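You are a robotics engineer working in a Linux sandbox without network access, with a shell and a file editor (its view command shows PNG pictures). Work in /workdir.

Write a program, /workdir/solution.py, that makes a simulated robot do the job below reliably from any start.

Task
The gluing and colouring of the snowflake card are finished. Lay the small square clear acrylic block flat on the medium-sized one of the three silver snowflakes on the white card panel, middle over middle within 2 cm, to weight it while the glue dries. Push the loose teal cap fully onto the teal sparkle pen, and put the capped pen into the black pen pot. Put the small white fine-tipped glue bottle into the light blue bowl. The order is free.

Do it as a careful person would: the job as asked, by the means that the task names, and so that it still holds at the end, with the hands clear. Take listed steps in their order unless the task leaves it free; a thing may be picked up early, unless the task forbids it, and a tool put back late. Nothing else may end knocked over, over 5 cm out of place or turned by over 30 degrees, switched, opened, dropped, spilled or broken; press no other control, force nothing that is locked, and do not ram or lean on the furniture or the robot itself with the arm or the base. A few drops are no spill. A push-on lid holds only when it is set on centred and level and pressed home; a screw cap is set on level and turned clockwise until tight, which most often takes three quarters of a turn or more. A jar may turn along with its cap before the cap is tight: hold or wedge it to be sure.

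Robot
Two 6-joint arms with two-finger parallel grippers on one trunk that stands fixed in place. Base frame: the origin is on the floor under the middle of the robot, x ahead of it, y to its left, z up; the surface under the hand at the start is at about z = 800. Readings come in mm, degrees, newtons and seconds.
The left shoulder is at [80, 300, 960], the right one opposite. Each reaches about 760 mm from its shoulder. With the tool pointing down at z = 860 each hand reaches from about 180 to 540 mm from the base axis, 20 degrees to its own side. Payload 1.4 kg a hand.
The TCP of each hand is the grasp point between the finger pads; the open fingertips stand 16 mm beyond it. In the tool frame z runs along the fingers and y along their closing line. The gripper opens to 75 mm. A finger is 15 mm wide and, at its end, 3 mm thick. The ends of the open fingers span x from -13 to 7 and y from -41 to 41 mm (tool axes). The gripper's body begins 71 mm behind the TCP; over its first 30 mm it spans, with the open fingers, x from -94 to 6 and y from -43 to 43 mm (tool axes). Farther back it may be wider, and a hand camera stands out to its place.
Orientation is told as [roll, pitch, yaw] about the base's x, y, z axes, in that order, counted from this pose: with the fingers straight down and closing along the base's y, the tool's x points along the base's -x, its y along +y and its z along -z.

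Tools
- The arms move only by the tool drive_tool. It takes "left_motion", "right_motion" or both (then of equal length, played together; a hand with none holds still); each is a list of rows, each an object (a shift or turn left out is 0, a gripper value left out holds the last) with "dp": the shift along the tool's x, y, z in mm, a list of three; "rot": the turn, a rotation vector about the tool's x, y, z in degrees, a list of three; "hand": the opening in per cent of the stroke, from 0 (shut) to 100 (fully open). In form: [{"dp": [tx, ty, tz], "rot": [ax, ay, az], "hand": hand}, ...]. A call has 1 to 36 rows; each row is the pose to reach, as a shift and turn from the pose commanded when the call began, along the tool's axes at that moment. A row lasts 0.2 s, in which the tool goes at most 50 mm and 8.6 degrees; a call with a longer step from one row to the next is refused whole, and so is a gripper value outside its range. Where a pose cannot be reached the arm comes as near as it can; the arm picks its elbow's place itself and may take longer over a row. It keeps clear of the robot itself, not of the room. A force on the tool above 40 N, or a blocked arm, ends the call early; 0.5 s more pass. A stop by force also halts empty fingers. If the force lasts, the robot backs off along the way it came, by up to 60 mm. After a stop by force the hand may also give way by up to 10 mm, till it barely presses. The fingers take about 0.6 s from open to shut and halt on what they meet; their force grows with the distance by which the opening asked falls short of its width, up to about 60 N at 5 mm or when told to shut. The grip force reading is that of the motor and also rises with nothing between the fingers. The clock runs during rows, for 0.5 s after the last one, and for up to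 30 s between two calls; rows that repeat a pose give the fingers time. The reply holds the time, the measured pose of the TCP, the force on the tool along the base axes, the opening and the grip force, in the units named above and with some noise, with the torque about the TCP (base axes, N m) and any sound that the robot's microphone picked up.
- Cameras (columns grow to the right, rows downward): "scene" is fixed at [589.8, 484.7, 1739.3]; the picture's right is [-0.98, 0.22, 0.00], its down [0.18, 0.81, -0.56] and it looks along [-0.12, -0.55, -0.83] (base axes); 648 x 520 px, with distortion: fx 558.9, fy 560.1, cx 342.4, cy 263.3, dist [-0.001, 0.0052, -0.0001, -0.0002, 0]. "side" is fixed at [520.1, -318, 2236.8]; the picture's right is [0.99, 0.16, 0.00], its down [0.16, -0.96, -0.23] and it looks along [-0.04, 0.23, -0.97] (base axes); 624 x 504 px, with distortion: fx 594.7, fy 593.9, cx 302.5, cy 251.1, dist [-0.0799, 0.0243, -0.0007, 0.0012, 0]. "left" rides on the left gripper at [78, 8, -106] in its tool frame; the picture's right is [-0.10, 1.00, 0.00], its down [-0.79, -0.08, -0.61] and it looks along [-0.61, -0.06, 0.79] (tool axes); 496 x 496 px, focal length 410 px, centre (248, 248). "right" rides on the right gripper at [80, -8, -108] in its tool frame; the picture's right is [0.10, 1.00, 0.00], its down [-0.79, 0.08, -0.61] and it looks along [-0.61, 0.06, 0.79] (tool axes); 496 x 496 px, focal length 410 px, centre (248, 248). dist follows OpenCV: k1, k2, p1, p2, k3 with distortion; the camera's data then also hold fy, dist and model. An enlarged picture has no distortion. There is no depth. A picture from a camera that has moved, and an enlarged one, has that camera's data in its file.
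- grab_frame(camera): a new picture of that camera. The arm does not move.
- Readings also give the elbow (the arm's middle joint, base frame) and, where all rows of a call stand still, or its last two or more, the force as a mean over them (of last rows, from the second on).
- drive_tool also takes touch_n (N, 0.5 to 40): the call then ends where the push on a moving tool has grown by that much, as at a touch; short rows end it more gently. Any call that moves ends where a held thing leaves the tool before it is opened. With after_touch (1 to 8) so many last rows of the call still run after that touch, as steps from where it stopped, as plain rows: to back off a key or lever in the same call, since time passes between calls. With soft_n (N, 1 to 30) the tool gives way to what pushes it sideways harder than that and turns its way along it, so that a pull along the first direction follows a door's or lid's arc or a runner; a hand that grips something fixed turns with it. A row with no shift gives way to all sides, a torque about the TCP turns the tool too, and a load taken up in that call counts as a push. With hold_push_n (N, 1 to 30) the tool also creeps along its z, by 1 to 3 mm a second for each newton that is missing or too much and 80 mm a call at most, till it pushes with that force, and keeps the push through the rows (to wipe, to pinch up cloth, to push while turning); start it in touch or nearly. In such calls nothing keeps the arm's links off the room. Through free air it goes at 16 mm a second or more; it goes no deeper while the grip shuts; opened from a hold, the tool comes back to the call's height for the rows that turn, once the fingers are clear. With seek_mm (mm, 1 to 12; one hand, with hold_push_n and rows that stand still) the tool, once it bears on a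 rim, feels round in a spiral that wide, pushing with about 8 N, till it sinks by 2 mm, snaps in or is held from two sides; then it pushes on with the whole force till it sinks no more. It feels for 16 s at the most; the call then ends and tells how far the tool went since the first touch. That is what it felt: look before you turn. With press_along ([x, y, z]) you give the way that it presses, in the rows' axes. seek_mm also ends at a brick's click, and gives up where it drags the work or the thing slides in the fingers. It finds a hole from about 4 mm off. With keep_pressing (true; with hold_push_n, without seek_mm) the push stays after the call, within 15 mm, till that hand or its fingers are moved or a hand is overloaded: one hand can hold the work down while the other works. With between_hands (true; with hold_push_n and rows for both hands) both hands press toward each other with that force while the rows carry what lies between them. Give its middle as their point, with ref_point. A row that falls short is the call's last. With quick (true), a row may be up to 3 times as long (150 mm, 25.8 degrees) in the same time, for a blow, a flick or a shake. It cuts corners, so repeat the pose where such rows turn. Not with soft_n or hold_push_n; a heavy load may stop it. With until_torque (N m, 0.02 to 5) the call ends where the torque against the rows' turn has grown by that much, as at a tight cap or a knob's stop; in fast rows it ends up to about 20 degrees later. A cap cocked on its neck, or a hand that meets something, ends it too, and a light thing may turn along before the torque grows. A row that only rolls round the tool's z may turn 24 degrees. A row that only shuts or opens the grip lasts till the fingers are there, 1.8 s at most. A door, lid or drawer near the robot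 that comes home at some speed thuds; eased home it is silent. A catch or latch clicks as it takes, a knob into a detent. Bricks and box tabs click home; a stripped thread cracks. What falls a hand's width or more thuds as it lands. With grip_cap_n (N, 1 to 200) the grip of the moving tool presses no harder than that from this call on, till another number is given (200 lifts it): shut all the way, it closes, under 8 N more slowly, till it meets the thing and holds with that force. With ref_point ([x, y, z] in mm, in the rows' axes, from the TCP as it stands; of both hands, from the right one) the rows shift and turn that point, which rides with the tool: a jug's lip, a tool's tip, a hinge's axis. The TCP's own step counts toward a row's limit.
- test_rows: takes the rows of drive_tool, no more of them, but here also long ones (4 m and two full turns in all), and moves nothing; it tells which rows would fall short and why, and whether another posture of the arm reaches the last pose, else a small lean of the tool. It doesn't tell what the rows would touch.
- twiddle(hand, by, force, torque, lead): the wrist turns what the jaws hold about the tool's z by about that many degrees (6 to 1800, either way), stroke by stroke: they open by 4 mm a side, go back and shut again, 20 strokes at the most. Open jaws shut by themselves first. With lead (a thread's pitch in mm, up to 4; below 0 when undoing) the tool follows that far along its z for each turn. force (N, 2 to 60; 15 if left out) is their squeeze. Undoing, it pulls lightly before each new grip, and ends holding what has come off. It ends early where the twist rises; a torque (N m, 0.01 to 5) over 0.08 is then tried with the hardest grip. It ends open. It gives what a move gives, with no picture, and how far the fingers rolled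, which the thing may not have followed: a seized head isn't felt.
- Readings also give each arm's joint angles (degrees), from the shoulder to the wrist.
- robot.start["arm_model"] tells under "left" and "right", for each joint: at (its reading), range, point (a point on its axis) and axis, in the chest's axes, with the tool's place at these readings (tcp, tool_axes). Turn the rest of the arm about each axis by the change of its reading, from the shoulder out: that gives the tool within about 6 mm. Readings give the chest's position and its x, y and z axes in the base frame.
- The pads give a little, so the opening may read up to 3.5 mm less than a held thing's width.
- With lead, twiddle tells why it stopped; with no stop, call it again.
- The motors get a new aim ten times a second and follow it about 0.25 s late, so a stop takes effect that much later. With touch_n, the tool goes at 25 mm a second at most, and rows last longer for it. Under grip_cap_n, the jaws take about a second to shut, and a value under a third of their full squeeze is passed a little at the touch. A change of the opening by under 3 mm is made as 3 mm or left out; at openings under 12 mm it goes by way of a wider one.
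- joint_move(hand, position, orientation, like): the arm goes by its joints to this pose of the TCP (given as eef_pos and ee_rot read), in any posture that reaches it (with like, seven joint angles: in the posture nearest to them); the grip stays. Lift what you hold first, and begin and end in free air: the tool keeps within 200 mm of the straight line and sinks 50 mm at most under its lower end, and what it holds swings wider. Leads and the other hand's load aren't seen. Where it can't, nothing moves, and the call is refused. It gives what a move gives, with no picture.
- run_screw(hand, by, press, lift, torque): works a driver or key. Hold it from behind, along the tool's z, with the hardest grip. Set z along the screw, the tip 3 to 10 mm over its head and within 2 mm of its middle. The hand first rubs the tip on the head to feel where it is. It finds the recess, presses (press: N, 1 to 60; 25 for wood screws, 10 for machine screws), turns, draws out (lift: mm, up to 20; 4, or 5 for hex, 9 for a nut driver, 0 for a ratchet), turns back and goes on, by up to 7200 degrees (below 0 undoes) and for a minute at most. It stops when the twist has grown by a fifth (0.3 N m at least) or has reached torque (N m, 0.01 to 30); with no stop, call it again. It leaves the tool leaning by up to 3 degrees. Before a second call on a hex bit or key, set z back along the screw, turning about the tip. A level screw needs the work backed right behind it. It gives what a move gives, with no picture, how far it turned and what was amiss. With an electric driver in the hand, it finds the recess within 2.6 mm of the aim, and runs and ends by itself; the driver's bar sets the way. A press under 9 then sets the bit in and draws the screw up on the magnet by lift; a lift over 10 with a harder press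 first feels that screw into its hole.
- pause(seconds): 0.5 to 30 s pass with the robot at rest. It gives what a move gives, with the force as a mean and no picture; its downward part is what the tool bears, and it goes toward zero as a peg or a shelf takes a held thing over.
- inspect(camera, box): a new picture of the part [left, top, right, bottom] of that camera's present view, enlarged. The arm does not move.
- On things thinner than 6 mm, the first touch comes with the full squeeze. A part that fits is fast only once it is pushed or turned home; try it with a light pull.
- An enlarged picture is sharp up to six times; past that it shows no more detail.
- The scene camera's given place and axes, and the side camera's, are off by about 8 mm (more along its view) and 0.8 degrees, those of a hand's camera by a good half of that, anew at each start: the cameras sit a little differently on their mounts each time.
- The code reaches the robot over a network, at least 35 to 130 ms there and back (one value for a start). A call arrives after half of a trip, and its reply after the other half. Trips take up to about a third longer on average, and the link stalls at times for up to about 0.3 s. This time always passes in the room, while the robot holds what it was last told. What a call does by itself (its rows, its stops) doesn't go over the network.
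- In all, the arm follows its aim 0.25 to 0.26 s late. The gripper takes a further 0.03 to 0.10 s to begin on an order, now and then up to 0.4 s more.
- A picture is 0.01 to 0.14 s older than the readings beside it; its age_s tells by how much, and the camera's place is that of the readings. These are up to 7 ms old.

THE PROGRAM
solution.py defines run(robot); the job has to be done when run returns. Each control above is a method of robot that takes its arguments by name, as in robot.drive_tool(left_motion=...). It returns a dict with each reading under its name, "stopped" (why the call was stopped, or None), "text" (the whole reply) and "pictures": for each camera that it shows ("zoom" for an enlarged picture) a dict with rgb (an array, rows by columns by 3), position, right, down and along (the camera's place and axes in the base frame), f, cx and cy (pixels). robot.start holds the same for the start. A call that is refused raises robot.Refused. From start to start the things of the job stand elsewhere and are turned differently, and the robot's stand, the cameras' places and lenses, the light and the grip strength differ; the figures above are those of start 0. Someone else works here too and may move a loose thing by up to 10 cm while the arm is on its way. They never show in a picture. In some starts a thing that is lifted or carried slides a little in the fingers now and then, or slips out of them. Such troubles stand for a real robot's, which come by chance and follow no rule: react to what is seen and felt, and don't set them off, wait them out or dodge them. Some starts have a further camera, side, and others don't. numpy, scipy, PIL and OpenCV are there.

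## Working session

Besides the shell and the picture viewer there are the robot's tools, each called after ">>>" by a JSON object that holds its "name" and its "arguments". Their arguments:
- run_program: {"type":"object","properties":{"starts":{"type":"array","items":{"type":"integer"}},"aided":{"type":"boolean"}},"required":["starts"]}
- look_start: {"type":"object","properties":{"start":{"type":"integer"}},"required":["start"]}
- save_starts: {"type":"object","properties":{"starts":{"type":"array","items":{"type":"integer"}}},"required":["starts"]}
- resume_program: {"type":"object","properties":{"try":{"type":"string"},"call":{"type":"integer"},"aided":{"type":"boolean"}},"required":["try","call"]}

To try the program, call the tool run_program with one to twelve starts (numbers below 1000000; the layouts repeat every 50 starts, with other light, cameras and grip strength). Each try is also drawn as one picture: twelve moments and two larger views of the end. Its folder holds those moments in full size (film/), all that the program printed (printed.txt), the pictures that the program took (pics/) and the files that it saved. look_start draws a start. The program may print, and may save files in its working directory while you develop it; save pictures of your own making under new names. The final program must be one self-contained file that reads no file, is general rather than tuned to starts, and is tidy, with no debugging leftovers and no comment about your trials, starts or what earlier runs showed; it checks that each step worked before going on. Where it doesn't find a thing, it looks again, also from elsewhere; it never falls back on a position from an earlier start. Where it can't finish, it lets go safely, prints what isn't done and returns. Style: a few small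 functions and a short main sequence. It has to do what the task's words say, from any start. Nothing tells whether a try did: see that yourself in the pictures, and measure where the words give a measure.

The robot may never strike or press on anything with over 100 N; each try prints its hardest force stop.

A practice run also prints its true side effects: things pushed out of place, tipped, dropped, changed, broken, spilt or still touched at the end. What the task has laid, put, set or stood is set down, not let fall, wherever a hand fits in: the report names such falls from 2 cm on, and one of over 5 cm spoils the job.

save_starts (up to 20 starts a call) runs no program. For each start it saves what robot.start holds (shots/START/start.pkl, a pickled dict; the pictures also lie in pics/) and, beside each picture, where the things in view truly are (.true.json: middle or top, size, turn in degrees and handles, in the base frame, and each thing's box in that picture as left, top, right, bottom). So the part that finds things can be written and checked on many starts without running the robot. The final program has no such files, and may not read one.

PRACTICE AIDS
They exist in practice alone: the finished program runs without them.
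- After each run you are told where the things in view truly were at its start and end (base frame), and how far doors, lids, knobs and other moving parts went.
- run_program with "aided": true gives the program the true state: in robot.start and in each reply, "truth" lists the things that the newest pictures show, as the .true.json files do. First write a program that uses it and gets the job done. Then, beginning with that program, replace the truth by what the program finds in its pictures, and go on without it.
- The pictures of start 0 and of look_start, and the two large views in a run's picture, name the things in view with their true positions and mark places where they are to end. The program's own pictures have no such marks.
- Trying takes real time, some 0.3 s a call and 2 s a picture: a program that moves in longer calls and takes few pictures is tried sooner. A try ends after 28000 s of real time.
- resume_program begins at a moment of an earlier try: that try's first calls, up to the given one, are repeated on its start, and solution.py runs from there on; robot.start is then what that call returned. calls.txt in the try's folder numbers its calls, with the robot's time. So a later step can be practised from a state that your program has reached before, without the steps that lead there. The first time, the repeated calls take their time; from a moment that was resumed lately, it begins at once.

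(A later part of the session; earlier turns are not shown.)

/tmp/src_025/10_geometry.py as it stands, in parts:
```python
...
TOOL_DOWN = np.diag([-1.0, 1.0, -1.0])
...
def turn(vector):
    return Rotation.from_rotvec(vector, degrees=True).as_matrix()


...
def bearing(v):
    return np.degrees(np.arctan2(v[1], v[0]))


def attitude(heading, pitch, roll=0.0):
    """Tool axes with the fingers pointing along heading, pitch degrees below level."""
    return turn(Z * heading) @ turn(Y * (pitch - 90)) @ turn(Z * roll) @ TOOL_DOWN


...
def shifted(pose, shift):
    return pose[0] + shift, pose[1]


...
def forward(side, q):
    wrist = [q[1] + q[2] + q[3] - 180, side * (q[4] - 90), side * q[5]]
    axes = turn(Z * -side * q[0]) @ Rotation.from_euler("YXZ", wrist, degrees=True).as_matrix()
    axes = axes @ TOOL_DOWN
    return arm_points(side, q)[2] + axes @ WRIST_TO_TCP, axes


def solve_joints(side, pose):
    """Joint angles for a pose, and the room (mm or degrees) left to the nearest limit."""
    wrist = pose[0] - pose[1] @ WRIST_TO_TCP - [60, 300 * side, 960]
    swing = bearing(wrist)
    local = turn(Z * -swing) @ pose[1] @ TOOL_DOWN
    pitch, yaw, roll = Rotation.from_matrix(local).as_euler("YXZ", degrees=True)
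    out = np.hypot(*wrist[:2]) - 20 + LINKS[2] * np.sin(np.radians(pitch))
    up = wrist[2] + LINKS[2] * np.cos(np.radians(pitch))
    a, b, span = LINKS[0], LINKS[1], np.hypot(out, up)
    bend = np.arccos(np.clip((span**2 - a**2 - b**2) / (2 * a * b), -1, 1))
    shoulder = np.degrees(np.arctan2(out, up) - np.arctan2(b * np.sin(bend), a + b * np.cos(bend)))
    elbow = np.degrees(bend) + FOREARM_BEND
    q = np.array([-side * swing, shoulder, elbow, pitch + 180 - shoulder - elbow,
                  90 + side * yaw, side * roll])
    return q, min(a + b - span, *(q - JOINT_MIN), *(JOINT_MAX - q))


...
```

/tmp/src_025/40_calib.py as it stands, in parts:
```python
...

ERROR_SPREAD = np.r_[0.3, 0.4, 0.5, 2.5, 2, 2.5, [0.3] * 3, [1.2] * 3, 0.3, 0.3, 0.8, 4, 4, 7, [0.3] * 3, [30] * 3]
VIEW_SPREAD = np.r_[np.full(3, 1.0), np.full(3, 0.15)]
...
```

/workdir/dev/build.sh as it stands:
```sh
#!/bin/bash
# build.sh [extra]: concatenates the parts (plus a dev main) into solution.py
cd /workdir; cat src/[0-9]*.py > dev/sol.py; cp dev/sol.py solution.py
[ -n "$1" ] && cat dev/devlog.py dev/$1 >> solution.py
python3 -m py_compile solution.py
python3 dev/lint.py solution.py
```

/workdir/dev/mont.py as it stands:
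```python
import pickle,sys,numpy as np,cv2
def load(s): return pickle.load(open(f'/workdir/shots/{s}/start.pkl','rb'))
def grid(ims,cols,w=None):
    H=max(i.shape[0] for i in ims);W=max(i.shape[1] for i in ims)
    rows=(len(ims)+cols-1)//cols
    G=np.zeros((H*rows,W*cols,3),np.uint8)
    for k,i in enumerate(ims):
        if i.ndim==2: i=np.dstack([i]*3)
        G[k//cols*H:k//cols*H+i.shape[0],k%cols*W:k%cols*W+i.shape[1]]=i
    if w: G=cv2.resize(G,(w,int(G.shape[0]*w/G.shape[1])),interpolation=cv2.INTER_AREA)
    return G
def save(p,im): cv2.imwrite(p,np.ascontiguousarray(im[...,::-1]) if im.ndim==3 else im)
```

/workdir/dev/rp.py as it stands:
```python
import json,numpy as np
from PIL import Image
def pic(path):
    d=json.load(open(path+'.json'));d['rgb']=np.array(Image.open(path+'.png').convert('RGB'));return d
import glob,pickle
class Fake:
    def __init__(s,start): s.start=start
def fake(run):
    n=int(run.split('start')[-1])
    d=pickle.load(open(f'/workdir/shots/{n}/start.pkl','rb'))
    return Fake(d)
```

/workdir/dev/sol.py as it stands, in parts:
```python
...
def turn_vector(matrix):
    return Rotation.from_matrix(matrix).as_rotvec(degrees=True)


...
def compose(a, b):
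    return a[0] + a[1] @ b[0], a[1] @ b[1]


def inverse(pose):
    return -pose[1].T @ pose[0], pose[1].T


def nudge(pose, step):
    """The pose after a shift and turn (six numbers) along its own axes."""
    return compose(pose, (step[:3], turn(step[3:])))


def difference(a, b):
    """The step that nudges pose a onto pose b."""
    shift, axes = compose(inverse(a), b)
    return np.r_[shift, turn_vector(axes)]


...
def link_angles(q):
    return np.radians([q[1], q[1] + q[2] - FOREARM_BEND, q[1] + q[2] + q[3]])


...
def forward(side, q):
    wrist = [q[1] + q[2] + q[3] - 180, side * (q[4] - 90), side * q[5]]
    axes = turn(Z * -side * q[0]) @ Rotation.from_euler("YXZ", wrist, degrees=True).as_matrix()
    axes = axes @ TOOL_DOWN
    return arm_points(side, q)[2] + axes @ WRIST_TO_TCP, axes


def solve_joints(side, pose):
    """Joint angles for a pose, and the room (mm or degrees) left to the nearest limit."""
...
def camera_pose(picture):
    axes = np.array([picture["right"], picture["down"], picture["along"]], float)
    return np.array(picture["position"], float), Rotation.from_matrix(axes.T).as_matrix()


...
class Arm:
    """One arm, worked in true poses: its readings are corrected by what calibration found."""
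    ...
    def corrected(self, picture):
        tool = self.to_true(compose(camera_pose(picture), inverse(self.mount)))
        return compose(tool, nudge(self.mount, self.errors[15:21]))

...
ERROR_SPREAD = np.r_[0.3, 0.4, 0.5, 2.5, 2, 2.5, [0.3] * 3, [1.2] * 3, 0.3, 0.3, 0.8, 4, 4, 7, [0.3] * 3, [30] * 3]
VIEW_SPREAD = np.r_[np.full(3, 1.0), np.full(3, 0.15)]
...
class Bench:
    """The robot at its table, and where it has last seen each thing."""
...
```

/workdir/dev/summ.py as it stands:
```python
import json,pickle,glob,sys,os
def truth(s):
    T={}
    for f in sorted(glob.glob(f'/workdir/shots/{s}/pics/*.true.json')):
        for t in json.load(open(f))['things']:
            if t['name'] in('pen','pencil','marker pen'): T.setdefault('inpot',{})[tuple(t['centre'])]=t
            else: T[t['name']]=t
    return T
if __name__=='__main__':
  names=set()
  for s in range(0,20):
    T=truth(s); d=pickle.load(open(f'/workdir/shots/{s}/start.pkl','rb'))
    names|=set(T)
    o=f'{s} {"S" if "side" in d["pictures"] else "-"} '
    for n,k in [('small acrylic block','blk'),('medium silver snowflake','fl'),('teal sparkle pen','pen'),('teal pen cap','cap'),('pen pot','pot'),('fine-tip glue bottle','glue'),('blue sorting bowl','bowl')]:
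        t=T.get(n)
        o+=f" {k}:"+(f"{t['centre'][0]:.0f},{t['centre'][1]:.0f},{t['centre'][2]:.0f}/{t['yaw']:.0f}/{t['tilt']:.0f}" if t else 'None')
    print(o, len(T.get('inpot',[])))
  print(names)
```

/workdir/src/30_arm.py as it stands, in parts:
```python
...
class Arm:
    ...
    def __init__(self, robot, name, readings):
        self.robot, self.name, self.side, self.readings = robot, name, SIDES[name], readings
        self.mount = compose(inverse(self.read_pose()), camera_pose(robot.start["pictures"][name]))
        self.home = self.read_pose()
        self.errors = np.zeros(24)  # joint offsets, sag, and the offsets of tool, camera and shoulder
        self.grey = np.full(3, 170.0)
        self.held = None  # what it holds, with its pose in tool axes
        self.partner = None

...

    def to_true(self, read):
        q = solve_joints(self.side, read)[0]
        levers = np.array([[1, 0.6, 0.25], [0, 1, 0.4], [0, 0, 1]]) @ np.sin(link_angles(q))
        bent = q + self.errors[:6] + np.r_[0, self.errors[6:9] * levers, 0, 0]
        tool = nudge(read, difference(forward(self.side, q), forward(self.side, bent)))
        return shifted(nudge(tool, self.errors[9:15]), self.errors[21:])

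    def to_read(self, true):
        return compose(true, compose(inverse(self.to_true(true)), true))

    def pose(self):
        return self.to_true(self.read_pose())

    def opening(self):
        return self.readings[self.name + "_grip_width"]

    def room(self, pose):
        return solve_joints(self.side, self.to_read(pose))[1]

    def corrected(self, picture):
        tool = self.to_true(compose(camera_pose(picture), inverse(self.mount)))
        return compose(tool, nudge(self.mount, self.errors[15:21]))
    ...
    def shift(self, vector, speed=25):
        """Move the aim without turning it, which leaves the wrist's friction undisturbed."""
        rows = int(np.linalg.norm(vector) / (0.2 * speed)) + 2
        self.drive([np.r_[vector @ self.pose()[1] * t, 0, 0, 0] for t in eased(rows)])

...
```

```bash
cd /workdir; cat dev/devlog.py dev/m_g.py; cat dev/digest.py; cat dev/k14.py; cat dev/k8.py; ls runs | tail -30
```

```text
import pickle, time, traceback
np.set_printoptions(precision=1,suppress=True,linewidth=200)
_F=open('log.txt','w')
def LOG(*a): _F.write(' '.join(map(str,a))+'\n');_F.flush()
TRUTH={}
def note_truth(r):
    for t in r.get('truth') or []:
        if t['name'] not in ('pen','pencil'): TRUTH[t['name']]=t
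def dumpview(v): return (v.picture,v.pose,v.grey)
def trace(bench):
    G=globals()
    def brief(v):
        if isinstance(v,Sighting): return f'{v.shape.name}@{v.pose[0]}/{bearing(v.pose[1][:,0]):.0f}:{v.score:.2f}'
        if isinstance(v,Grasp): return f'{v.arm.name} h{v.heading} p{v.pitch} a{v.along}'
        if isinstance(v,(Arm,FixedCamera)): return v.name
        return ''
    def wrap(n):
        f=G[n]
        def g(*a,**k):
            t=time.process_time();r=f(*a,**k)
            LOG(f"{bench.left.readings['time']:.0f}s",n,*[b for b in map(brief,a) if b],'->',brief(r),f'cpu{time.process_time()-t:.1f}');return r
        G[n]=g
    for n in ('inspect','best_grasp','lift'): wrap(n)
    gr=Arm.grip
    def grip(s,o,f=200):
        gr(s,o,f)
        if o==0: LOG('  grip',s.name,s.opening(),s.readings[s.name+'_gripper_force'],s.pose()[0],s.readings[s.name+'_force'])
    Arm.grip=grip
    cl=Arm.call
    def call(s,rows,**o):
        cl(s,rows,**o);t=s.readings['text']
        extra=[l for l in t.split('\n') if not l.startswith(('time','left_','right_','chest','truth')) and 'joints allow' not in l and 'stops so far' not in l]
        if any(extra): LOG('  TEXT',s.name,' '.join(extra)[:300])
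    Arm.call=call

SNAPS={}
def axis_of(t):
    y,k=np.radians(t['yaw']),np.radians(t['tilt']);return np.array([np.sin(k)*np.cos(y),np.sin(k)*np.sin(y),np.cos(k)])
def SNAP(bench,tag,pts=None):
    rb=bench.left.robot;d={'views':{},'arms':{}};TRUTH.clear()
    held=[a.holding() for a in bench.arms if a.held]
    if pts is None: pts=np.vstack([placed(a.holding(),a.held.shape.points()) for a in bench.arms if a.held])
    for a in bench.arms:
        r=rb.grab_frame(camera=a.name);note_truth(r);d['views'][a.name]=dumpview(a.view(r['pictures'][a.name]))
        d['arms'][a.name]=(a.pose(),a.held and (a.held.shape.name,a.held.pose),a.opening(),a.readings[a.name+'_force'])
    d['views']['scene']=dumpview(look(bench.cameras[0],np.vstack([pts+15,pts-15])));note_truth(rb.grab_frame(camera='scene'))
    d['truth']={k:v for k,v in TRUTH.items() if 'teal' in k};SNAPS[tag]=d;pickle.dump(SNAPS,open('snaps.pkl','wb'))
    for a in bench.arms:
        if a.held:
            t=TRUTH.get('teal pen cap' if a.held.shape.name=='cap' else 'teal sparkle pen');H=a.holding()
            LOG(tag,a.name,a.held.shape.name,'open',a.opening(),'F',a.readings[a.name+'_force'],'est',H[0],round(bearing(H[1][:,0]),1),'true',t and (t['centre'],t['yaw'],t['tilt']),
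                'in tool',t and placed(inverse(a.pose()),np.array(t['centre'],float)),'vs',a.held.pose[0])
def report(bench,robot):
    note_truth(robot.grab_frame(camera='scene'))
    M={'pen':'teal sparkle pen','cap':'teal pen cap','pen pot':'pen pot','glue bottle':'fine-tip glue bottle','block':'small acrylic block','bowl':'blue sorting bowl'}
    for n,s in bench.seen.items():
        if M.get(n) in TRUTH: LOG(' ',n,round(s.score,2),(s.pose[0]-TRUTH[M[n]]['centre'])[:2],round(bearing(s.pose[1][:,0])))
class Proxy:
    def __init__(s,robot,start): s._r=robot;s.start=start
    def __getattr__(s,n): return getattr(s._r,n)
def resume(robot,rundir):
    n=int(rundir.split('start')[-1]);st=pickle.load(open(f'/workdir/runs/{rundir}/state.pkl','rb'))
    bench=Bench(Proxy(robot,pickle.load(open(f'/workdir/shots/{n}/start.pkl','rb'))));bench.left.readings.update(robot.pause(seconds=0.5))
    for a,e,g in zip(bench.arms,st['errors'],st['grey']): a.errors,a.grey=e,g
    for c,(e,g) in zip(bench.cameras,st['cams']): c.error,c.grey=e,g
    bench.flake=st['flake'];return bench,st
def true_gap(bench):
    TRUTH.clear();note_truth(bench.left.robot.grab_frame(camera='scene'));p,c=TRUTH.get('teal sparkle pen'),TRUTH.get('teal pen cap')
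    return p and c and (round(float(np.linalg.norm(np.subtract(p['centre'],c['centre'])))-56.5,1),p['centre'],p['yaw'],p['tilt'],c['yaw'],c['tilt'])

_CAP=[]
def CAPLOG(bench,gap,aside):
    l,r=bench.arms;_CAP.append(f'{gap:.0f}/{np.linalg.norm(aside):.1f}')
    if gap<4 or len(_CAP)>=45: LOG('  creep',*_CAP,'ang',np.degrees(r.holding()[1].T@l.holding()[1][:,0])[1:]);_CAP.clear()
def HOLDLOG(arm,shape,pose,scores):
    d=difference(arm.holding(),pose);d[3]=0
    if max(scores)<0.25 or abs(d).max()>4: LOG(f'   hold {arm.name} {shape.name}',np.round(scores,2).tolist(),d)
def POTLOG(bench,h):
    TRUTH.clear();note_truth(bench.left.robot.grab_frame(camera='scene'));p,c,pot=TRUTH.get('teal sparkle pen'),TRUTH.get('teal pen cap'),TRUTH.get('pen pot')
    H=bench.left.holding();e=placed(H,X*-70)-at_height(bench.seen['pen pot'].pose[0],803)
    if p and c and pot: a,b=np.array(p['centre']),np.array(c['centre']);LOG('  pot',h,'est butt',e,'true butt',a+(a-b)*70/56.5-at_height(pot['centre'],803),'mid',a-at_height(pot['centre'],803))
NAMES={'pen':'teal sparkle pen','capped pen':'teal sparkle pen','cap':'teal pen cap','pen pot':'pen pot','glue bottle':'fine-tip glue bottle','block':'small acrylic block','bowl':'blue sorting bowl'}
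WATCH={};CARRIED=set();OFF={}
KEEP=[];LAST=[];BENCH=[]
def keep(tag,views,*more):
    def slim(v):
        p=dict(v.picture);p['rgb']=cv2.imencode('.png',p['rgb'])[1];return (p,v.pose,v.grey)
    with open('keep.pkl','ab') as f: pickle.dump((tag,[slim(v) for v in (views if isinstance(views,(list,tuple)) else [views])],dict(TRUTH),*more),f)
def watch(bench,r,tag):
    held={NAMES[a.held.shape.name]:a for a in bench.arms if a.held}
    if any(a.held and a.held.shape is CAPPED_PEN for a in bench.arms): held['teal pen cap']=None
    for t in r.get('truth') or []:
        n=t['name'];c=np.array(t['centre'],float)
        if n in held:
            a=held[n];WATCH.pop(n,None)
            if a:
                d=a.pose()[1].T@(c-a.holding()[0])
                if np.linalg.norm(d-OFF.get((n,a.name),0))>8: LOG(f"   ~held {n} {a.name} off in tool by",d,tag,bench.left.readings['time']);OFF[n,a.name]=d
        elif n not in ('pen','pencil','glue nozzle') and bench.left.readings['time']>=0:
            if n in WATCH and np.linalg.norm(WATCH[n][0]-c)>3.5 and n not in CARRIED: LOG(f"   ~MOVED {n}",WATCH[n][0],'->',c,f"yaw {t['yaw']} tilt {t['tilt']} between {WATCH[n][1]:.0f}s and {bench.left.readings['time']:.0f}s")
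            CARRIED.discard(n);WATCH[n]=c,bench.left.readings['time']
class Spy:
    def __init__(s,r): s._r=r;s.bench=None
    def __getattr__(s,n):
        f=getattr(s._r,n)
        if n not in ('grab_frame','inspect'): return f
        def g(**k):
            r=f(**k);note_truth(r)
            if s.bench: watch(s.bench,r,k['camera'])
            return r
        return g
def after(n,hook):
    G=globals();f=G[n]
    def g(*a,**k):
        r=f(*a,**k);hook(r,*a,**k);return r
    G[n]=g
def MOUTH(arm):
    v=look(arm);t=TRUTH['teal pen cap'];keep('mouth',v,arm.holding(),arm.pose())
    ax=arm.pose()[1].T@axis_of(t);LOG('  mouth axis in tool',ax,t['yaw'],t['tilt']);return ax[0]<0
def spy_on(robot,bench=None):
    G=globals();spy=Spy(robot);note_truth(robot.start)
    if bench:
        for x in bench.arms+bench.cameras: x.robot=spy
    bench=spy.bench=bench or Bench(spy);trace(bench);watch(bench,robot.start,'start');BENCH.append(bench)
    now=lambda: f"{bench.left.readings['time']:.0f}s"
    G['print']=lambda *a: LOG(now(),'PRINT',*a)
    for n in ('get_ready','put_glue_in_bowl','pass_pen','cap_pen','put_pen_in_pot','lay_block_on_flake','set_down'):
        after(n,lambda r,*a,n=n: LOG('==',n,now(),*[solve_joints(x.side,x.read_pose())[0].round() for x in bench.arms]))
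    def ready(r,b):
        report(bench,robot);LOG('  fixed',*[(c.name,c.error) for c in bench.cameras])
        pickle.dump(dict(errors=[a.errors for a in bench.arms],grey=[a.grey for a in bench.arms],cams=[(c.error,c.grey) for c in bench.cameras],flake=bench.flake,seen={k:(s.shape is STANDING_CAP,s.pose) for k,s in bench.seen.items()}),open('state.pkl','wb'))
    after('get_ready',ready)
    cf=G['confirm']
    def confirm(arm,before):
        try: r=cf(arm,before)
        except Trouble:
            keep('confirm!',LAST[-1],before.shape.name,before.pose)
            raise
        keep('confirm',LAST[-1],before.shape.name,before.pose)
        LOG('  confirm',r.shape.name,round(r.score,2),r.pose[0]-before.pose[0]);return r
    G['confirm']=confirm
    lg=G['let_go']
    def let_go(arm,*a,**k):
        CARRIED.add(NAMES[arm.held.shape.name])
        if arm.held.shape is CAPPED_PEN: CARRIED.add('teal pen cap')
        lg(arm,*a,**k)
    G['let_go']=let_go
    def looked(v,*a): LAST[:]=LAST[-2:]+[v]
    after('look',looked)
    def tri(r,views,shape,pose):
        d=difference(pose,r[0]);d[3]=0
        if max(r[1])<0.25 or shape is CAPPED_PEN: keep('tri',views,shape.name,pose)
        if max(r[1])<0.25 or abs(d).max()>6 or shape is CAPPED_PEN: LOG(f'   hold {shape.name}',np.round(r[1],2).tolist(),d)
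    after('triangulate',tri)
    sh=Arm.shift
    def shift(s,v,**k):
        if bench.left.held and bench.right.held:
            o,ax=cap_offset(bench),s.holding()[1][:,0];_CAP.append(f'{o@ax:.0f}/{np.linalg.norm(o-(o@ax)*ax):.1f}')
        sh(s,v,**k)
    Arm.shift=shift
    def pressed(r,b,forces):
        if _CAP: LOG('  creep',len(_CAP),*_CAP[-60:],'ang',np.degrees(b.right.holding()[1].T@b.left.holding()[1][:,0])[1:]);_CAP.clear()
        if r: LOG('  push',forces[-1],[k for k in b.left.readings if not k.startswith(('left','right'))])
    after('press_together',pressed)
    after('glue_is_in',lambda r,b,c: LOG('CHECK glue',c.name,r))
    after('teal_over',lambda r,p,c: keep('teal',LAST[-1],p.pose,c.name))
    after('check_block',lambda r,b,laid: LOG('CHECK block',round(b.seen['block'].score,2),'seen',b.seen['block'].pose[0]-b.flake,'true',np.subtract(TRUTH['small acrylic block']['centre'],TRUTH['medium silver snowflake']['centre']) if TRUTH else ''))
    after('find_flake',lambda r,v,near,half: half==135 and LOG('  flake',r[0]-near,round(r[1],3)))
    st=Arm.step;steps=[0]
    def step(s,goal,speed=60):
        st(s,goal,speed)
        if s.held and s.held.shape is CAPPED_PEN and speed==40 and TRUTH and 'pen pot' in bench.seen and np.linalg.norm((s.holding()[0]-bench.seen['pen pot'].pose[0])[:2])<70:
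            steps[0]+=1
            if steps[0] in (5,13): POTLOG(bench,steps[0])
    Arm.step=step
    return bench
_run,_Bench=run,Bench
def run(robot):
    try:
        bench=spy_on(robot);globals()['Bench']=lambda r: bench
        if 'tweak' in globals(): tweak(bench)
        _run(robot)
    except Exception: LOG('CRASH',traceback.format_exc()[-900:])
import sys,glob,re
pat=sys.argv[2] if len(sys.argv)>2 else 'MOVED|PRINT|FAILED|TEXT|~held|not confirmed|CHECK block|   hold|push |pot 0'
for f in sorted(glob.glob(f'/workdir/runs/{sys.argv[1]}/log.txt'),key=lambda f:(f.split('/')[-2][:3],int(f.split('start')[-1].split('/')[0]))):
    print('#',f.split('/')[-2])
    for l in open(f):
        if re.search(pat,l) and not re.search(r'TEXT \w+ stops so far: \d+$',l.strip()): print('  ',re.sub(r' +',' ',l.strip())[:230])
from kept import *
b=Bench(fake('start11'));L=b.left;P=pickle.load(open('/workdir/runs/028_start11/P.pkl','rb'))
E=np.zeros(24);E[3:6]=-8,-0.7,3.4;E[21]=-30
mat=(np.array([727,103,804.]),np.eye(3));S=[]
for a,c,q in P:
    L.errors=E;o=[pose_over_mat(L.view(p),mat[0]) for p in (a,c)]
    if o[1] is None: print('none',q);continue
    t=compose(mat,o[1]);S.append((q,c,t))
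    if o[0] is not None: print(np.round(q),'transient',difference(camera_pose(a),compose(mat,o[0]))-difference(camera_pose(c),t))
pickle.dump(S,open('/tmp/s11.pkl','wb'))
def fit(spread,tag,S):
    def mis(x):
        L.errors=x;return np.concatenate([x/spread,(L.to_true(L.home)[0]-L.home[0])/2]+[difference(L.corrected(p),t)/VIEW_SPREAD for n,p,t in S])
    x=least_squares(mis,np.zeros(24)).x;x=least_squares(mis,x,loss='soft_l1',f_scale=2).x;mis(x);print(tag,x)
s=ERROR_SPREAD.copy();s[3:6]=4
fit(s,'bent',[x for x in S if x[0][3]>55])
for q,p,t in S:
    tool=compose(t,inverse(nudge(L.mount,L.errors[15:21])));read=compose(camera_pose(p),inverse(L.mount));est=L.to_true(read)
    print(np.round(q),'tcp miss',tool[0]-est[0],turn_vector(tool[1]@est[1].T),'dq',solve_joints(1,tool)[0]-solve_joints(1,read)[0])
from kept import *
import time
from summ import truth
def mk(s):
    b=Bench(fake(f'start{s}'));T=truth(s);b.flake=np.array(T['medium silver snowflake']['centre'],float)
    for sh,n in ((POT,'pen pot'),(BOWL,'blue sorting bowl'),(BLOCK,'small acrylic block')): b.seen[sh.name]=Sighting(sh,on_table(sh,T[n]['centre']))
    return b,T
def caphold(p,near):
    s=Sighting(CAP,on_table(CAP,[0,0]));h=compose(inverse(Grasp(None,180*near,p,0).pose(s)),s.pose);return h
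if __name__=='__main__':
  for s in (0,3,7,12,20):
    b,T=mk(s);L,R=b.arms;print('start',s,b.flake)
    cases={}
    for p in (80,90):
        for near in (0,1):
            h=compose(caphold(p,near),inverse(CAP_ON_PEN));cases[f'cap{p}/{near}']=((h,BY_BUTT),(10*h[1][:,0],-RUN_UP*BY_BUTT[1][:,0]),(11,11))
    cases['R>L cap']=((BY_CAP,BY_BUTT),(-80*Z,-60*Z),(36,11));cases['R>L across']=((ACROSS_FINGERS['left'],BY_BUTT),(-80*Z,-60*Z),(36,11))
    cases['L>R across']=((BY_CAP,ACROSS_FINGERS['right']),(-60*Z,-80*Z),(11,36));cases['L>R butt']=((pen_hold(10,170),BY_BUTT),(-60*Z,-80*Z),(11,36))
    for k,(holds,aways,op) in cases.items():
        L.held=R.held=None;t=time.time()
        try:
            P=meeting(b,holds,aways,op);pen=compose(P[0],holds[0]);ac=[unit(np.cross(pen[1][:,0],compose(p,a.mount)[0]-pen[0])) for p,a in zip(P,b.arms)]
            print('  ',k,pen[0],round(bearing(pen[1][:,0])),*[solve_joints(a.side,p)[0].round() for a,p in zip(b.arms,P)],round(ac[0]@ac[1],2),round(time.time()-t,1))
        except Trouble as e: print('  ',k,e)
    if s==7: break
  for n,sh,h in (('butt',PEN,BY_BUTT),('cap',CAPPED_PEN,BY_CAP),('acl',PEN,ACROSS_FINGERS['left']),('acr',CAPPED_PEN,ACROSS_FINGERS['right']),('lying',CAP,caphold(80,1)),('stand',CAP,(np.array([6.1,0,21]),turn(Y*-61)))):
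    L.held=Sighting(sh,h);print(n,resting(L))
017_start0
018_start0
019_start0
019_start17
020_start0
020_start17
021_start0
021_start17
022_start0
023_start0
024_start1
024_start2
024_start3
024_start4
024_start5
024_start6
025_start2
025_start4
025_start5
025_start6
025_start7
025_start8
026_start10
026_start11
026_start12
026_start13
026_start2
026_start3
027_start11
028_start11
```

```bash
cd /workdir/dev; cat kept.py; ./build.sh m_g.py; python3 k14.py
```

```text
import sys,glob,pickle;sys.path.insert(0,'/workdir/dev')
from sol import *
from mont import grid,save
np.set_printoptions(precision=1,suppress=True,linewidth=200)
def kept(pattern,*tags):
    for d in sorted(glob.glob(f'/workdir/runs/{pattern}/keep.pkl')):
        f=open(d,'rb')
        while True:
            try: tag,views,T,*more=pickle.load(f)
            except EOFError: break
            if tag in tags:
                vs=[View({**p,'rgb':cv2.imdecode(p['rgb'],1)},pose,g) for p,pose,g in views]
                yield (d.split('/')[-2],tag,vs,T,*more)
def draw(v,shape,pose,col=(255,0,0)):
    im=v.picture['rgb'].copy()
    for pts,_ in shape.parts:
        px=v.project(placed(pose,pts));cv2.polylines(im,[cv2.convexHull(np.int32(px*8))],True,col,1,cv2.LINE_AA,3)
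    return im
import json
from rp import pic,fake
from summ import truth
def runviews(run):
    """all pictures of a run as (name, View)"""
    st=pickle.load(open(f'/workdir/runs/{run}/state.pkl','rb'));b=Bench(fake(run))
    for a,e,g in zip(b.arms,st['errors'],st['grey']): a.errors,a.grey=e,g
    for c,(e,g) in zip(b.cameras,st['cams']): c.error,c.grey=e,g
    b.flake=st['flake'];out=[]
    for f in sorted(glob.glob(f'/workdir/runs/{run}/pics/*.png'),key=lambda f:int(f.split('/')[-1].split('_')[0])):
        n=f.split('/')[-1][:-4];out.append(n)
    def get(n):
        p=pic(f'/workdir/runs/{run}/pics/{n}');k=n.split('_')[1]
        if k=='zoom':
            c=[c for c in b.cameras if np.linalg.norm(np.subtract(p['position'],b.left.robot.start['pictures'][c.name]['position']))<1]
            cam=c[0] if c else b.left if p['position'][1]>0 else b.right
        else: cam={c.name:c for c in b.cameras+b.arms}[k]
        return cam.view(p)
    return b,out,get
UNDEFINED tweak in run
[16. 30.  0. 65. 51. 90. -1.] transient [ 0.5 -0.6  0.3 -0.1 -0.1 -0. ]
[ 35.  49.   0.  52.  51. 127. 109.] transient [-0.2 -0.1  0.  -0.   0.   0.1]
[ -7.  52.   0.  39.  66.  51. -85.] transient [-1.5 -1.5  1.2 -0.1  0.2  0. ]
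[ 46.  43.   0.  72.  45. 132. -27.] transient [ 0.6 -1.3  0.9 -0.1 -0.   0. ]
[-8. 49.  0. 44. 63. 50. 35.] transient [ 0.3  0.   0.1  0.  -0.  -0. ]
[ 16.  15.   0.  99.  21.  90. -89.] transient [ 0.2  1.  -1.   0.  -0.1 -0. ]
[11. 61.  0. 44. 30. 86. 86.] transient [-0.  -0.2  0.7  0.   0.   0. ]
[ 23.  62.   0.  44.  30.  95. -86.] transient [-1.  -0.4  0.7  0.   0.2 -0. ]
[ 31.  22.   0.  90.  29. 114.  56.] transient [ 0.2  0.3 -0.1  0.  -0.  -0. ]
[ 21.  66.   0.  32.  46. 120.  35.] transient [ 1.9  0.7 -0.6  0.  -0.2 -0.1]
[ 33.  50.   0.  33.  77. 104. -26.] transient [-0.2  0.8 -0.1  0.1  0.  -0. ]
[ 30.  34.   0.  80.  26. 113. -65.] transient [-0.1  0.1  0.2  0.   0.   0. ]
[  6.  33.   0.  62.  60.  64. -45.] transient [-1.2  0.3  0.2 -0.  -0.  -0. ]
none [15.9, 14.4, 0.0, 101.0, 19.8, 89.7, 29.6]
bent [  0.   -0.3   0.1  -7.8  -0.3   4.   -0.1   0.   -0.   -0.   -0.4   0.1  -0.2  -0.1  -0.    1.7  -3.7  -0.    0.    0.1   0.1 -34.    5.8   0.9]
[16. 30.  0. 65. 51. 90. -1.] tcp miss [ 0.3  1.1 -0. ] [-0.1  0.   0.1] dq [  0.5  -9.2  12.7 -11.7   0.2   4.4]
[ 35.  49.   0.  52.  51. 127. 109.] tcp miss [-2.2  3.7 -2.3] [ 0.   0.1 -0. ] dq [  1.5 -10.3  17.  -13.7   0.6   5.6]
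[ -7.  52.   0.  39.  66.  51. -85.] tcp miss [-7.2 -0.9 -3.1] [-0.1  0.1  0.1] dq [ -1.2 -14.5  24.9 -17.9  -1.    2.9]
[ 46.  43.   0.  72.  45. 132. -27.] tcp miss [ 0.1  1.4 -0.6] [0.1 0.  0.1] dq [ 2.6 -6.4 10.  -9.6  1.   7.1]
[-8. 49.  0. 44. 63. 50. 35.] tcp miss [-4.4 -1.8 -2.3] [-0.1 -0.1 -0. ] dq [ -1.  -12.6  21.1 -15.9  -0.8   2.8]
[ 16.  15.   0.  99.  21.  90. -89.] tcp miss [0.7 0.1 0.1] [-0.2 -0.1  0.1] dq [ 0.6 -7.7  9.  -9.7  0.1  4.6]
[11. 61.  0. 44. 30. 86. 86.] tcp miss [-11.5   1.2  -2.9] [ 0.1  0.2 -0.1] dq [  0.2 -14.6  26.4 -19.6  -0.1   4. ]
[ 23.  62.   0.  44.  30.  95. -86.] tcp miss [-8.7  6.1 -2.2] [0.2 0.5 0.1] dq [  0.7 -13.9  25.2 -19.1   0.2   4.4]
[ 31.  22.   0.  90.  29. 114.  56.] tcp miss [ 0.  -0.6  0.1] [ 0.1 -0.1 -0.1] dq [ 2.  -7.1  8.5 -8.9  1.3  5.3]
[ 21.  66.   0.  32.  46. 120.  35.] tcp miss [-19.6   6.   -6.4] [-0.   0.2 -0.1] dq [  1.  -19.4  36.6 -24.8   0.3   4.7]
[ 33.  50.   0.  33.  77. 104. -26.] tcp miss [-6.9  6.6 -7.9] [-0.1 -0.   0.2] dq [  1.6 -16.5  29.4 -20.7   0.6   5.6]
[ 30.  34.   0.  80.  26. 113. -65.] tcp miss [-1.2 -1.   0.2] [ 0.1  0.1 -0.2] dq [  1.8  -7.7  11.  -11.    0.9   5.1]
[  6.  33.   0.  62.  60.  64. -45.] tcp miss [ 0.1 -0.6  0.5] [ 0.1 -0.1  0. ] dq [ -0.1  -9.6  13.7 -12.3  -0.2   3.9]
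```

```bash
cd /workdir/dev; cat > k15.py <<'EOF'
from kept import *
b=Bench(fake('start11'));L=b.left;S=pickle.load(open('/tmp/s11.pkl','rb'))
def jac(side,q):
    p=forward(side,q);cols=[]
    for s in np.eye(6)*0.01:
        a=forward(side,q+s);cols.append(np.r_[(a[0]-p[0])/1000,np.radians(turn_vector(a[1]@p[1].T))]/np.radians(0.01))
    return np.array(cols).T
def mk(kind):
    def to_true(self,read):
        q=solve_joints(self.side,read)[0];E=self.errors
        levers=np.array([[1,0.6,0.25],[0,1,0.4],[0,0,1]])@np.sin(link_angles(q))
        off=E[:6]+np.r_[0,E[6:9]*levers,0,0]
        lam,w=abs(E[24]),np.exp(E[25])
        J=jac(self.side,q+(off if kind=='after' else 0));W=np.diag([1,1,1,w,w,w]);J=W@J
        dq=np.degrees(J.T@np.linalg.solve(J@J.T+lam**2*np.eye(6),np.r_[E[21:24]/1000,0,0,0]))
        tool=nudge(read,difference(forward(self.side,q),forward(self.side,q+off+dq)))
        return nudge(tool,E[9:15])
    return to_true
old=Arm.to_true
for kind in ('before','after'):
    Arm.to_true=mk(kind)
    s=np.r_[ERROR_SPREAD,0.1,3];s[3:6]=4
    def mis(x):
        L.errors=x;return np.concatenate([x/s,(L.to_true(L.home)[0]-L.home[0])/2]+[difference(L.corrected(p),t)/VIEW_SPREAD for n,p,t in S])
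    x0=np.zeros(26);x0[24]=0.01;r=least_squares(mis,x0);x=r.x;mis(x);print(kind,r.cost,x,x[24],np.exp(x[25]))
    for q,p,t in S:
        tool=compose(t,inverse(nudge(L.mount,L.errors[15:21])));read=compose(camera_pose(p),inverse(L.mount));est=L.to_true(read)
        print(np.round(q),'tcp miss',tool[0]-est[0],turn_vector(tool[1]@est[1].T))
EOF
python3 k15.py
```

```text
Still running in the background as job /tmp/bash_jobs.1000/6b78cc518f64 (pid 6036).
```

```bash
cat /tmp/bash_jobs.1000/6b78cc518f64/stdout /tmp/bash_jobs.1000/6b78cc518f64/stderr; kill -- -$(cat /tmp/bash_jobs.1000/6b78cc518f64/pid); nproc; uptime; ps aux --sort=-%cpu | head -5
```

```text
2
 08:42:29 up  3:44,  0 users,  load average: 1.14, 0.91, 0.54
USER       PID %CPU %MEM    VSZ   RSS TTY      STAT START   TIME COMMAND
agent     6039 99.4  0.0      0     0 ?        Z    08:32   9:48 [python3.13] <defunct>
root         1  0.3  0.3  65888 13904 ?        S<Ll 04:58   0:44 /process_api --firecracker-init --addr 0.0.0.0:2024 --max-ws-buffer-size 32768 --block-local-connections --log-vsock-port 5002 --control-vsock-port 5001 --listen-vsock-port 2024 --tcp-readiness-only --auth-required
root      5537  0.1  0.0      0     0 ?        I    08:10   0:03 [kdamond.0]
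```

```bash
cd /workdir/dev; cat > k15.py <<'EOF'
from kept import *
b=Bench(fake('start11'));L=b.left;S=pickle.load(open('/tmp/s11.pkl','rb'))
def jac(side,q):
    p=forward(side,q);cols=[]
    for s in np.eye(6)*0.01:
        a=forward(side,q+s);cols.append(np.r_[(a[0]-p[0])/1000,np.radians(turn_vector(a[1]@p[1].T))]/np.radians(0.01))
    return np.array(cols).T
C={}
def to_true(self,read):
    k=read[0].tobytes()
    if k not in C: q=solve_joints(self.side,read)[0];C[k]=q,jac(self.side,q),forward(self.side,q)
    q,J,f=C[k];E=self.errors
    levers=np.array([[1,0.6,0.25],[0,1,0.4],[0,0,1]])@np.sin(link_angles(q))
    off=E[:6]+np.r_[0,E[6:9]*levers,0,0]
    J=np.diag([1,1,1,w,w,w])@J
    dq=np.degrees(J.T@np.linalg.solve(J@J.T+lam**2*np.eye(6),np.r_[E[21:24]/1000,0,0,0]))
    tool=nudge(read,difference(f,forward(self.side,q+off+dq)))
    return nudge(tool,E[9:15])
Arm.to_true=to_true
s=ERROR_SPREAD.copy();s[3:6]=4;x=np.zeros(24)
def mis(x):
    L.errors=x;return np.concatenate([x/s,(L.to_true(L.home)[0]-L.home[0])/2]+[difference(L.corrected(p),t)/VIEW_SPREAD for n,p,t in S])
for lam,w in ((0,1),(0.005,1),(0.01,1),(0.02,1)):
    r=least_squares(mis,x,max_nfev=8,x_scale=s);x=r.x;mis(x);print(lam,w,r.cost,x,flush=True)
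    if lam in (0,0.01):
      for q,p,t in S:
        tool=compose(t,inverse(nudge(L.mount,L.errors[15:21])));read=compose(camera_pose(p),inverse(L.mount));est=L.to_true(read)
        print(np.round(q),'tcp miss',tool[0]-est[0],turn_vector(tool[1]@est[1].T))
EOF
timeout 200 python3 k15.py
```

```text
0 1 42.39318057802633 [  0.   -0.8   0.5  -8.4  -0.2   3.8   0.1   0.3   0.2  -0.8  -0.2  -0.7  -0.1  -0.1  -0.1   1.2  -2.7  -2.3  -0.    0.1   0.1 -29.3   4.3   2.4]
[16. 30.  0. 65. 51. 90. -1.] tcp miss [0.3 1.  0.5] [-0.1 -0.   0.1]
[ 35.  49.   0.  52.  51. 127. 109.] tcp miss [-0.6  2.4 -1.3] [ 0.1 -0.1 -0. ]
[ -7.  52.   0.  39.  66.  51. -85.] tcp miss [-0.2  0.1  1.2] [-0.2  0.   0.1]
[ 46.  43.   0.  72.  45. 132. -27.] tcp miss [-0.4  1.4 -1. ] [ 0.2 -0.1  0.1]
[-8. 49.  0. 44. 63. 50. 35.] tcp miss [-0.3 -1.2  0.7] [-0.3 -0.1 -0.1]
[ 16.  15.   0.  99.  21.  90. -89.] tcp miss [ 0.9 -0.1  0.7] [-0.2 -0.2  0.1]
[11. 61.  0. 44. 30. 86. 86.] tcp miss [-2.  -0.8 -0.2] [ 0.   0.  -0.1]
[ 23.  62.   0.  44.  30.  95. -86.] tcp miss [-0.8  2.1  0.2] [0.1 0.3 0. ]
[ 31.  22.   0.  90.  29. 114.  56.] tcp miss [-0.2 -0.8  0.1] [ 0.2 -0.2 -0.1]
[ 21.  66.   0.  32.  46. 120.  35.] tcp miss [ 2.1 -1.7 -0.3] [-0.   0.  -0.2]
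[ 33.  50.   0.  33.  77. 104. -26.] tcp miss [ 1.3  0.4 -1.2] [ 0.  -0.1  0.2]
[ 30.  34.   0.  80.  26. 113. -65.] tcp miss [-0.6 -1.4  0.6] [ 0.1 -0.  -0.2]
[  6.  33.   0.  62.  60.  64. -45.] tcp miss [-0.1 -1.1  1. ] [-0.  -0.1  0. ]
0.005 1 40.585115198373956 [  0.   -0.7   0.4  -8.3  -0.2   3.9   0.1   0.3   0.2  -0.9  -0.2  -0.7  -0.1  -0.1  -0.1   1.3  -3.   -2.1  -0.    0.1   0.1 -29.9   4.6   2.6]
0.01 1 38.485457103536525 [  0.   -0.5   0.1  -8.2  -0.2   3.9   0.1   0.2   0.3  -1.1  -0.3  -0.5  -0.1  -0.1  -0.    1.5  -3.9  -1.4  -0.    0.1   0.1 -31.9   5.4   3.2]
[16. 30.  0. 65. 51. 90. -1.] tcp miss [0.7 0.8 0.6] [-0.1 -0.   0.1]
[ 35.  49.   0.  52.  51. 127. 109.] tcp miss [ 0.   1.9 -1. ] [ 0.1 -0.  -0. ]
[ -7.  52.   0.  39.  66.  51. -85.] tcp miss [-0.1 -0.   1.2] [-0.3  0.   0.1]
[ 46.  43.   0.  72.  45. 132. -27.] tcp miss [ 0.1  1.  -0.8] [ 0.2 -0.1  0.1]
[-8. 49.  0. 44. 63. 50. 35.] tcp miss [ 0.2 -1.2  0.9] [-0.3 -0.1 -0. ]
[ 16.  15.   0.  99.  21.  90. -89.] tcp miss [ 0.5 -0.1  0.1] [-0.2 -0.2  0.1]
[11. 61.  0. 44. 30. 86. 86.] tcp miss [-1.7 -0.9  0.1] [ 0.   0.  -0.1]
[ 23.  62.   0.  44.  30.  95. -86.] tcp miss [-0.4  2.   0.4] [0.2 0.2 0. ]
[ 31.  22.   0.  90.  29. 114.  56.] tcp miss [-0.2 -0.8 -0.1] [ 0.2 -0.2 -0.1]
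[ 21.  66.   0.  32.  46. 120.  35.] tcp miss [ 0.6 -1.6 -0.5] [-0.   0.  -0.2]
[ 33.  50.   0.  33.  77. 104. -26.] tcp miss [ 1.1  0.9 -1.4] [ 0.  -0.1  0.2]
[ 30.  34.   0.  80.  26. 113. -65.] tcp miss [-0.7 -1.5  0.5] [ 0.1 -0.  -0.2]
[  6.  33.   0.  62.  60.  64. -45.] tcp miss [ 0.5 -1.   1.2] [-0.  -0.1  0. ]
0.02 1 74.47660212727975 [  0.1   0.3  -1.   -7.7  -0.2   4.1   0.1  -0.2   0.5  -1.8  -0.9   0.4  -0.1  -0.1   0.1   2.4  -7.2   1.1   0.    0.1   0.1 -39.5   8.    5.6]
```

```bash
cd /workdir; cp -r src /tmp/src_028; python3 - <<'EOF'
import re
p='src/10_geometry.py';s=open(p).read()
s=s.replace('''    return Rotation.from_rotvec(vector, degrees=True).as_matrix()
''','''    return cv2.Rodrigues(np.radians(vector, dtype=float))[0]
''')
s=s.replace('''    wrist = [q[1] + q[2] + q[3] - 180, side * (q[4] - 90), side * q[5]]
    axes = turn(Z * -side * q[0]) @ Rotation.from_euler("YXZ", wrist, degrees=True).as_matrix()
    axes = axes @ TOOL_DOWN
''','''    wrist = turn(Y * (q[1] + q[2] + q[3] - 180)) @ turn(X * side * (q[4] - 90)) @ turn(Z * side * q[5])
    axes = turn(Z * -side * q[0]) @ wrist @ TOOL_DOWN
''')
s=s.replace('''    pitch, yaw, roll = Rotation.from_matrix(local).as_euler("YXZ", degrees=True)
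''','''    pitch, yaw, roll = bearing(local[::-2, 2]), -np.degrees(np.arcsin(local[1, 2])), bearing(local[1, 1::-1])
''')
open(p,'w').write(s)
p='src/30_arm.py';s=open(p).read()
a=s.index('    def to_true(self, read):');b=s.index('    def pose(self):')
s=s[:a]+'''    def to_true(self, read):
        """Each joint is off by its own offset, by sag, and by its share, to first order, of a fixed shift."""
        q, behind, ahead = (solve_joints(self.side, shifted(read, t * self.errors[21:]))[0] for t in (0, -0.05, 0.05))
        levers = np.array([[1, 0.6, 0.25], [0, 1, 0.4], [0, 0, 1]]) @ np.sin(link_angles(q))
        bent = q + self.errors[:6] + np.r_[0, self.errors[6:9] * levers, 0, 0] + 10 * (ahead - behind)
        tool = compose(read, compose(inverse(forward(self.side, q)), forward(self.side, bent)))
        return nudge(tool, self.errors[9:15])

    def aim(self, true):
        """How nearly, in mm, a true pose can be had, and the pose that is read there."""
        read, tries = true, []
        while len(tries) < 7 and (not tries or tries[-1][0] > 0.1):
            rest = compose(inverse(self.to_true(read)), true)
            tries.append((np.linalg.norm(rest[0]), read))
            read = compose(read, rest)
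        return min(tries, key=lambda attempt: attempt[0])

    def to_read(self, true):
        return self.aim(true)[1]

'''+s[b:]
s=s.replace('''        return solve_joints(self.side, self.to_read(pose))[1]
''','''        miss, read = self.aim(pose)
        return solve_joints(self.side, read)[1] - 10 * miss
''')
s=s.replace("# joint offsets, sag, and the offsets of tool, camera and shoulder","# joint offsets, sag, the offsets of tool and camera, and a shift")
open(p,'w').write(s)
p='src/40_calib.py';s=open(p).read()
s=s.replace("0.3, 0.4, 0.5, 2.5, 2, 2.5,","0.3, 0.4, 0.5, 4, 3, 4,")
open(p,'w').write(s)
EOF
dev/build.sh m_g.py; cd dev; cat > k16.py <<'EOF'
from kept import *
import time
b=Bench(fake('start11'));L=b.left;S=pickle.load(open('/tmp/s11.pkl','rb'))
q=np.array([16,30,65,51,70,-30.]);print(solve_joints(1,forward(1,q)),solve_joints(-1,forward(-1,q)),difference(forward(1,np.array([0.2,7.8,118.3,53.5,90.4,-0.2])),(np.array([306.7,300.6,885.2]),TOOL_DOWN)))
s=ERROR_SPREAD;x=np.zeros(24)
def mis(x):
    L.errors=x;return np.concatenate([x/s,(L.to_true(L.home)[0]-L.home[0])/2]+[difference(L.corrected(p),t)/VIEW_SPREAD for n,p,t in S])
t=time.time();r=least_squares(mis,x,max_nfev=30);x=r.x;mis(x);print(r.cost,r.nfev,x,time.time()-t,flush=True)
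for q,p,t in S:
    tool=compose(t,inverse(nudge(L.mount,L.errors[15:21])));read=compose(camera_pose(p),inverse(L.mount));est=L.to_true(read)
    print(np.round(q),'tcp miss',tool[0]-est[0],turn_vector(tool[1]@est[1].T))
for sg in (1,-1,0.3,-0.3,0):
    L.errors=x*sg;out=[]
    for r in range(560,740,10):
        p=(np.array([60+r,300,815.]),attitude(0,40));m,rd=L.aim(p);out.append(f'{r}:{m:.1f}/{L.room(p):.0f}')
    print(sg,*out)
L.errors=x;t=time.time()
for i in range(200): L.room((np.array([500,200,900.]),attitude(0,60)))
print((time.time()-t)/200)
EOF
timeout 200 python3 k16.py
```

```text
UNDEFINED tweak in run
(array([ 16.,  30.,  65.,  51.,  70., -30.]), np.float64(36.99999999999996)) (array([ 16.,  30.,  65.,  51.,  70., -30.]), np.float64(36.99999999999996)) [ 0.1  0.1 -0.1  0.4  0.4 -0.4]
43.08500597861461 11 [ -0.   -0.8   0.5  -8.4  -0.2   3.8   0.1   0.3   0.2  -0.8  -0.1  -0.8  -0.1  -0.1  -0.1   1.2  -2.7  -2.4  -0.    0.1   0.1 -29.1   4.2   2.3] 1.389108657836914
[16. 30.  0. 65. 51. 90. -1.] tcp miss [0.3 1.  0.5] [-0.1 -0.   0.1]
[ 35.  49.   0.  52.  51. 127. 109.] tcp miss [-0.6  2.4 -1.3] [ 0.1 -0.1 -0. ]
[ -7.  52.   0.  39.  66.  51. -85.] tcp miss [-0.2  0.1  1.2] [-0.2  0.   0.1]
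[ 46.  43.   0.  72.  45. 132. -27.] tcp miss [-0.5  1.4 -1. ] [ 0.2 -0.1  0.1]
[-8. 49.  0. 44. 63. 50. 35.] tcp miss [-0.3 -1.3  0.7] [-0.3 -0.1 -0.1]
[ 16.  15.   0.  99.  21.  90. -89.] tcp miss [ 1.  -0.1  0.7] [-0.2 -0.2  0.1]
[11. 61.  0. 44. 30. 86. 86.] tcp miss [-2.1 -0.8 -0.2] [ 0.   0.  -0.1]
[ 23.  62.   0.  44.  30.  95. -86.] tcp miss [-0.8  2.1  0.1] [0.1 0.3 0. ]
[ 31.  22.   0.  90.  29. 114.  56.] tcp miss [-0.2 -0.8  0.2] [ 0.2 -0.2 -0.1]
[ 21.  66.   0.  32.  46. 120.  35.] tcp miss [ 2.3 -1.7 -0.3] [-0.   0.  -0.2]
[ 33.  50.   0.  33.  77. 104. -26.] tcp miss [ 1.2  0.4 -1.2] [ 0.  -0.1  0.2]
[ 30.  34.   0.  80.  26. 113. -65.] tcp miss [-0.6 -1.4  0.6] [ 0.1 -0.  -0.2]
[  6.  33.   0.  62.  60.  64. -45.] tcp miss [-0.1 -1.1  1. ] [ 0.  -0.1  0. ]
1 560:0.0/68 570:0.0/66 580:0.0/64 590:0.0/61 600:0.0/55 610:0.0/44 620:0.1/32 630:0.2/16 640:10.7/-91 650:30.1/-261 660:30.6/-276 670:32.0/-299 680:37.5/-365 690:15.2/-155 700:0.0/-10 710:0.0/-20 720:0.0/-30 730:0.0/-40
-1 560:0.0/66 570:0.0/67 580:0.0/69 590:0.0/71 600:0.0/72 610:0.0/72 620:0.0/70 630:0.0/68 640:0.1/65 650:0.1/62 660:0.1/56 670:0.1/45 680:0.0/34 690:21.0/-214 700:0.0/-10 710:0.0/-20 720:0.0/-30 730:0.0/-40
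0.3 560:0.0/73 570:0.0/71 580:0.0/69 590:0.0/67 600:0.0/65 610:0.0/63 620:0.0/60 630:0.0/50 640:0.0/40 650:0.0/30 660:0.0/20 670:0.0/9 680:8.6/-76 690:38.0/-418 700:0.0/-10 710:0.0/-20 720:0.0/-30 730:0.0/-40
-0.3 560:0.0/74 570:0.0/75 580:0.0/73 590:0.0/71 600:0.0/69 610:0.0/67 620:0.0/65 630:0.0/63 640:0.0/59 650:0.0/49 660:0.0/39 670:0.0/28 680:0.1/18 690:49.5/-545 700:0.0/-10 710:0.0/-20 720:0.0/-30 730:0.0/-40
0 560:0.0/75 570:0.0/73 580:0.0/71 590:0.0/69 600:0.0/67 610:0.0/65 620:0.0/63 630:0.0/60 640:0.0/50 650:0.0/40 660:0.0/30 670:0.0/20 680:0.0/10 690:0.0/0 700:0.0/-10 710:0.0/-20 720:0.0/-30 730:0.0/-40
0.0012633752822875976
```

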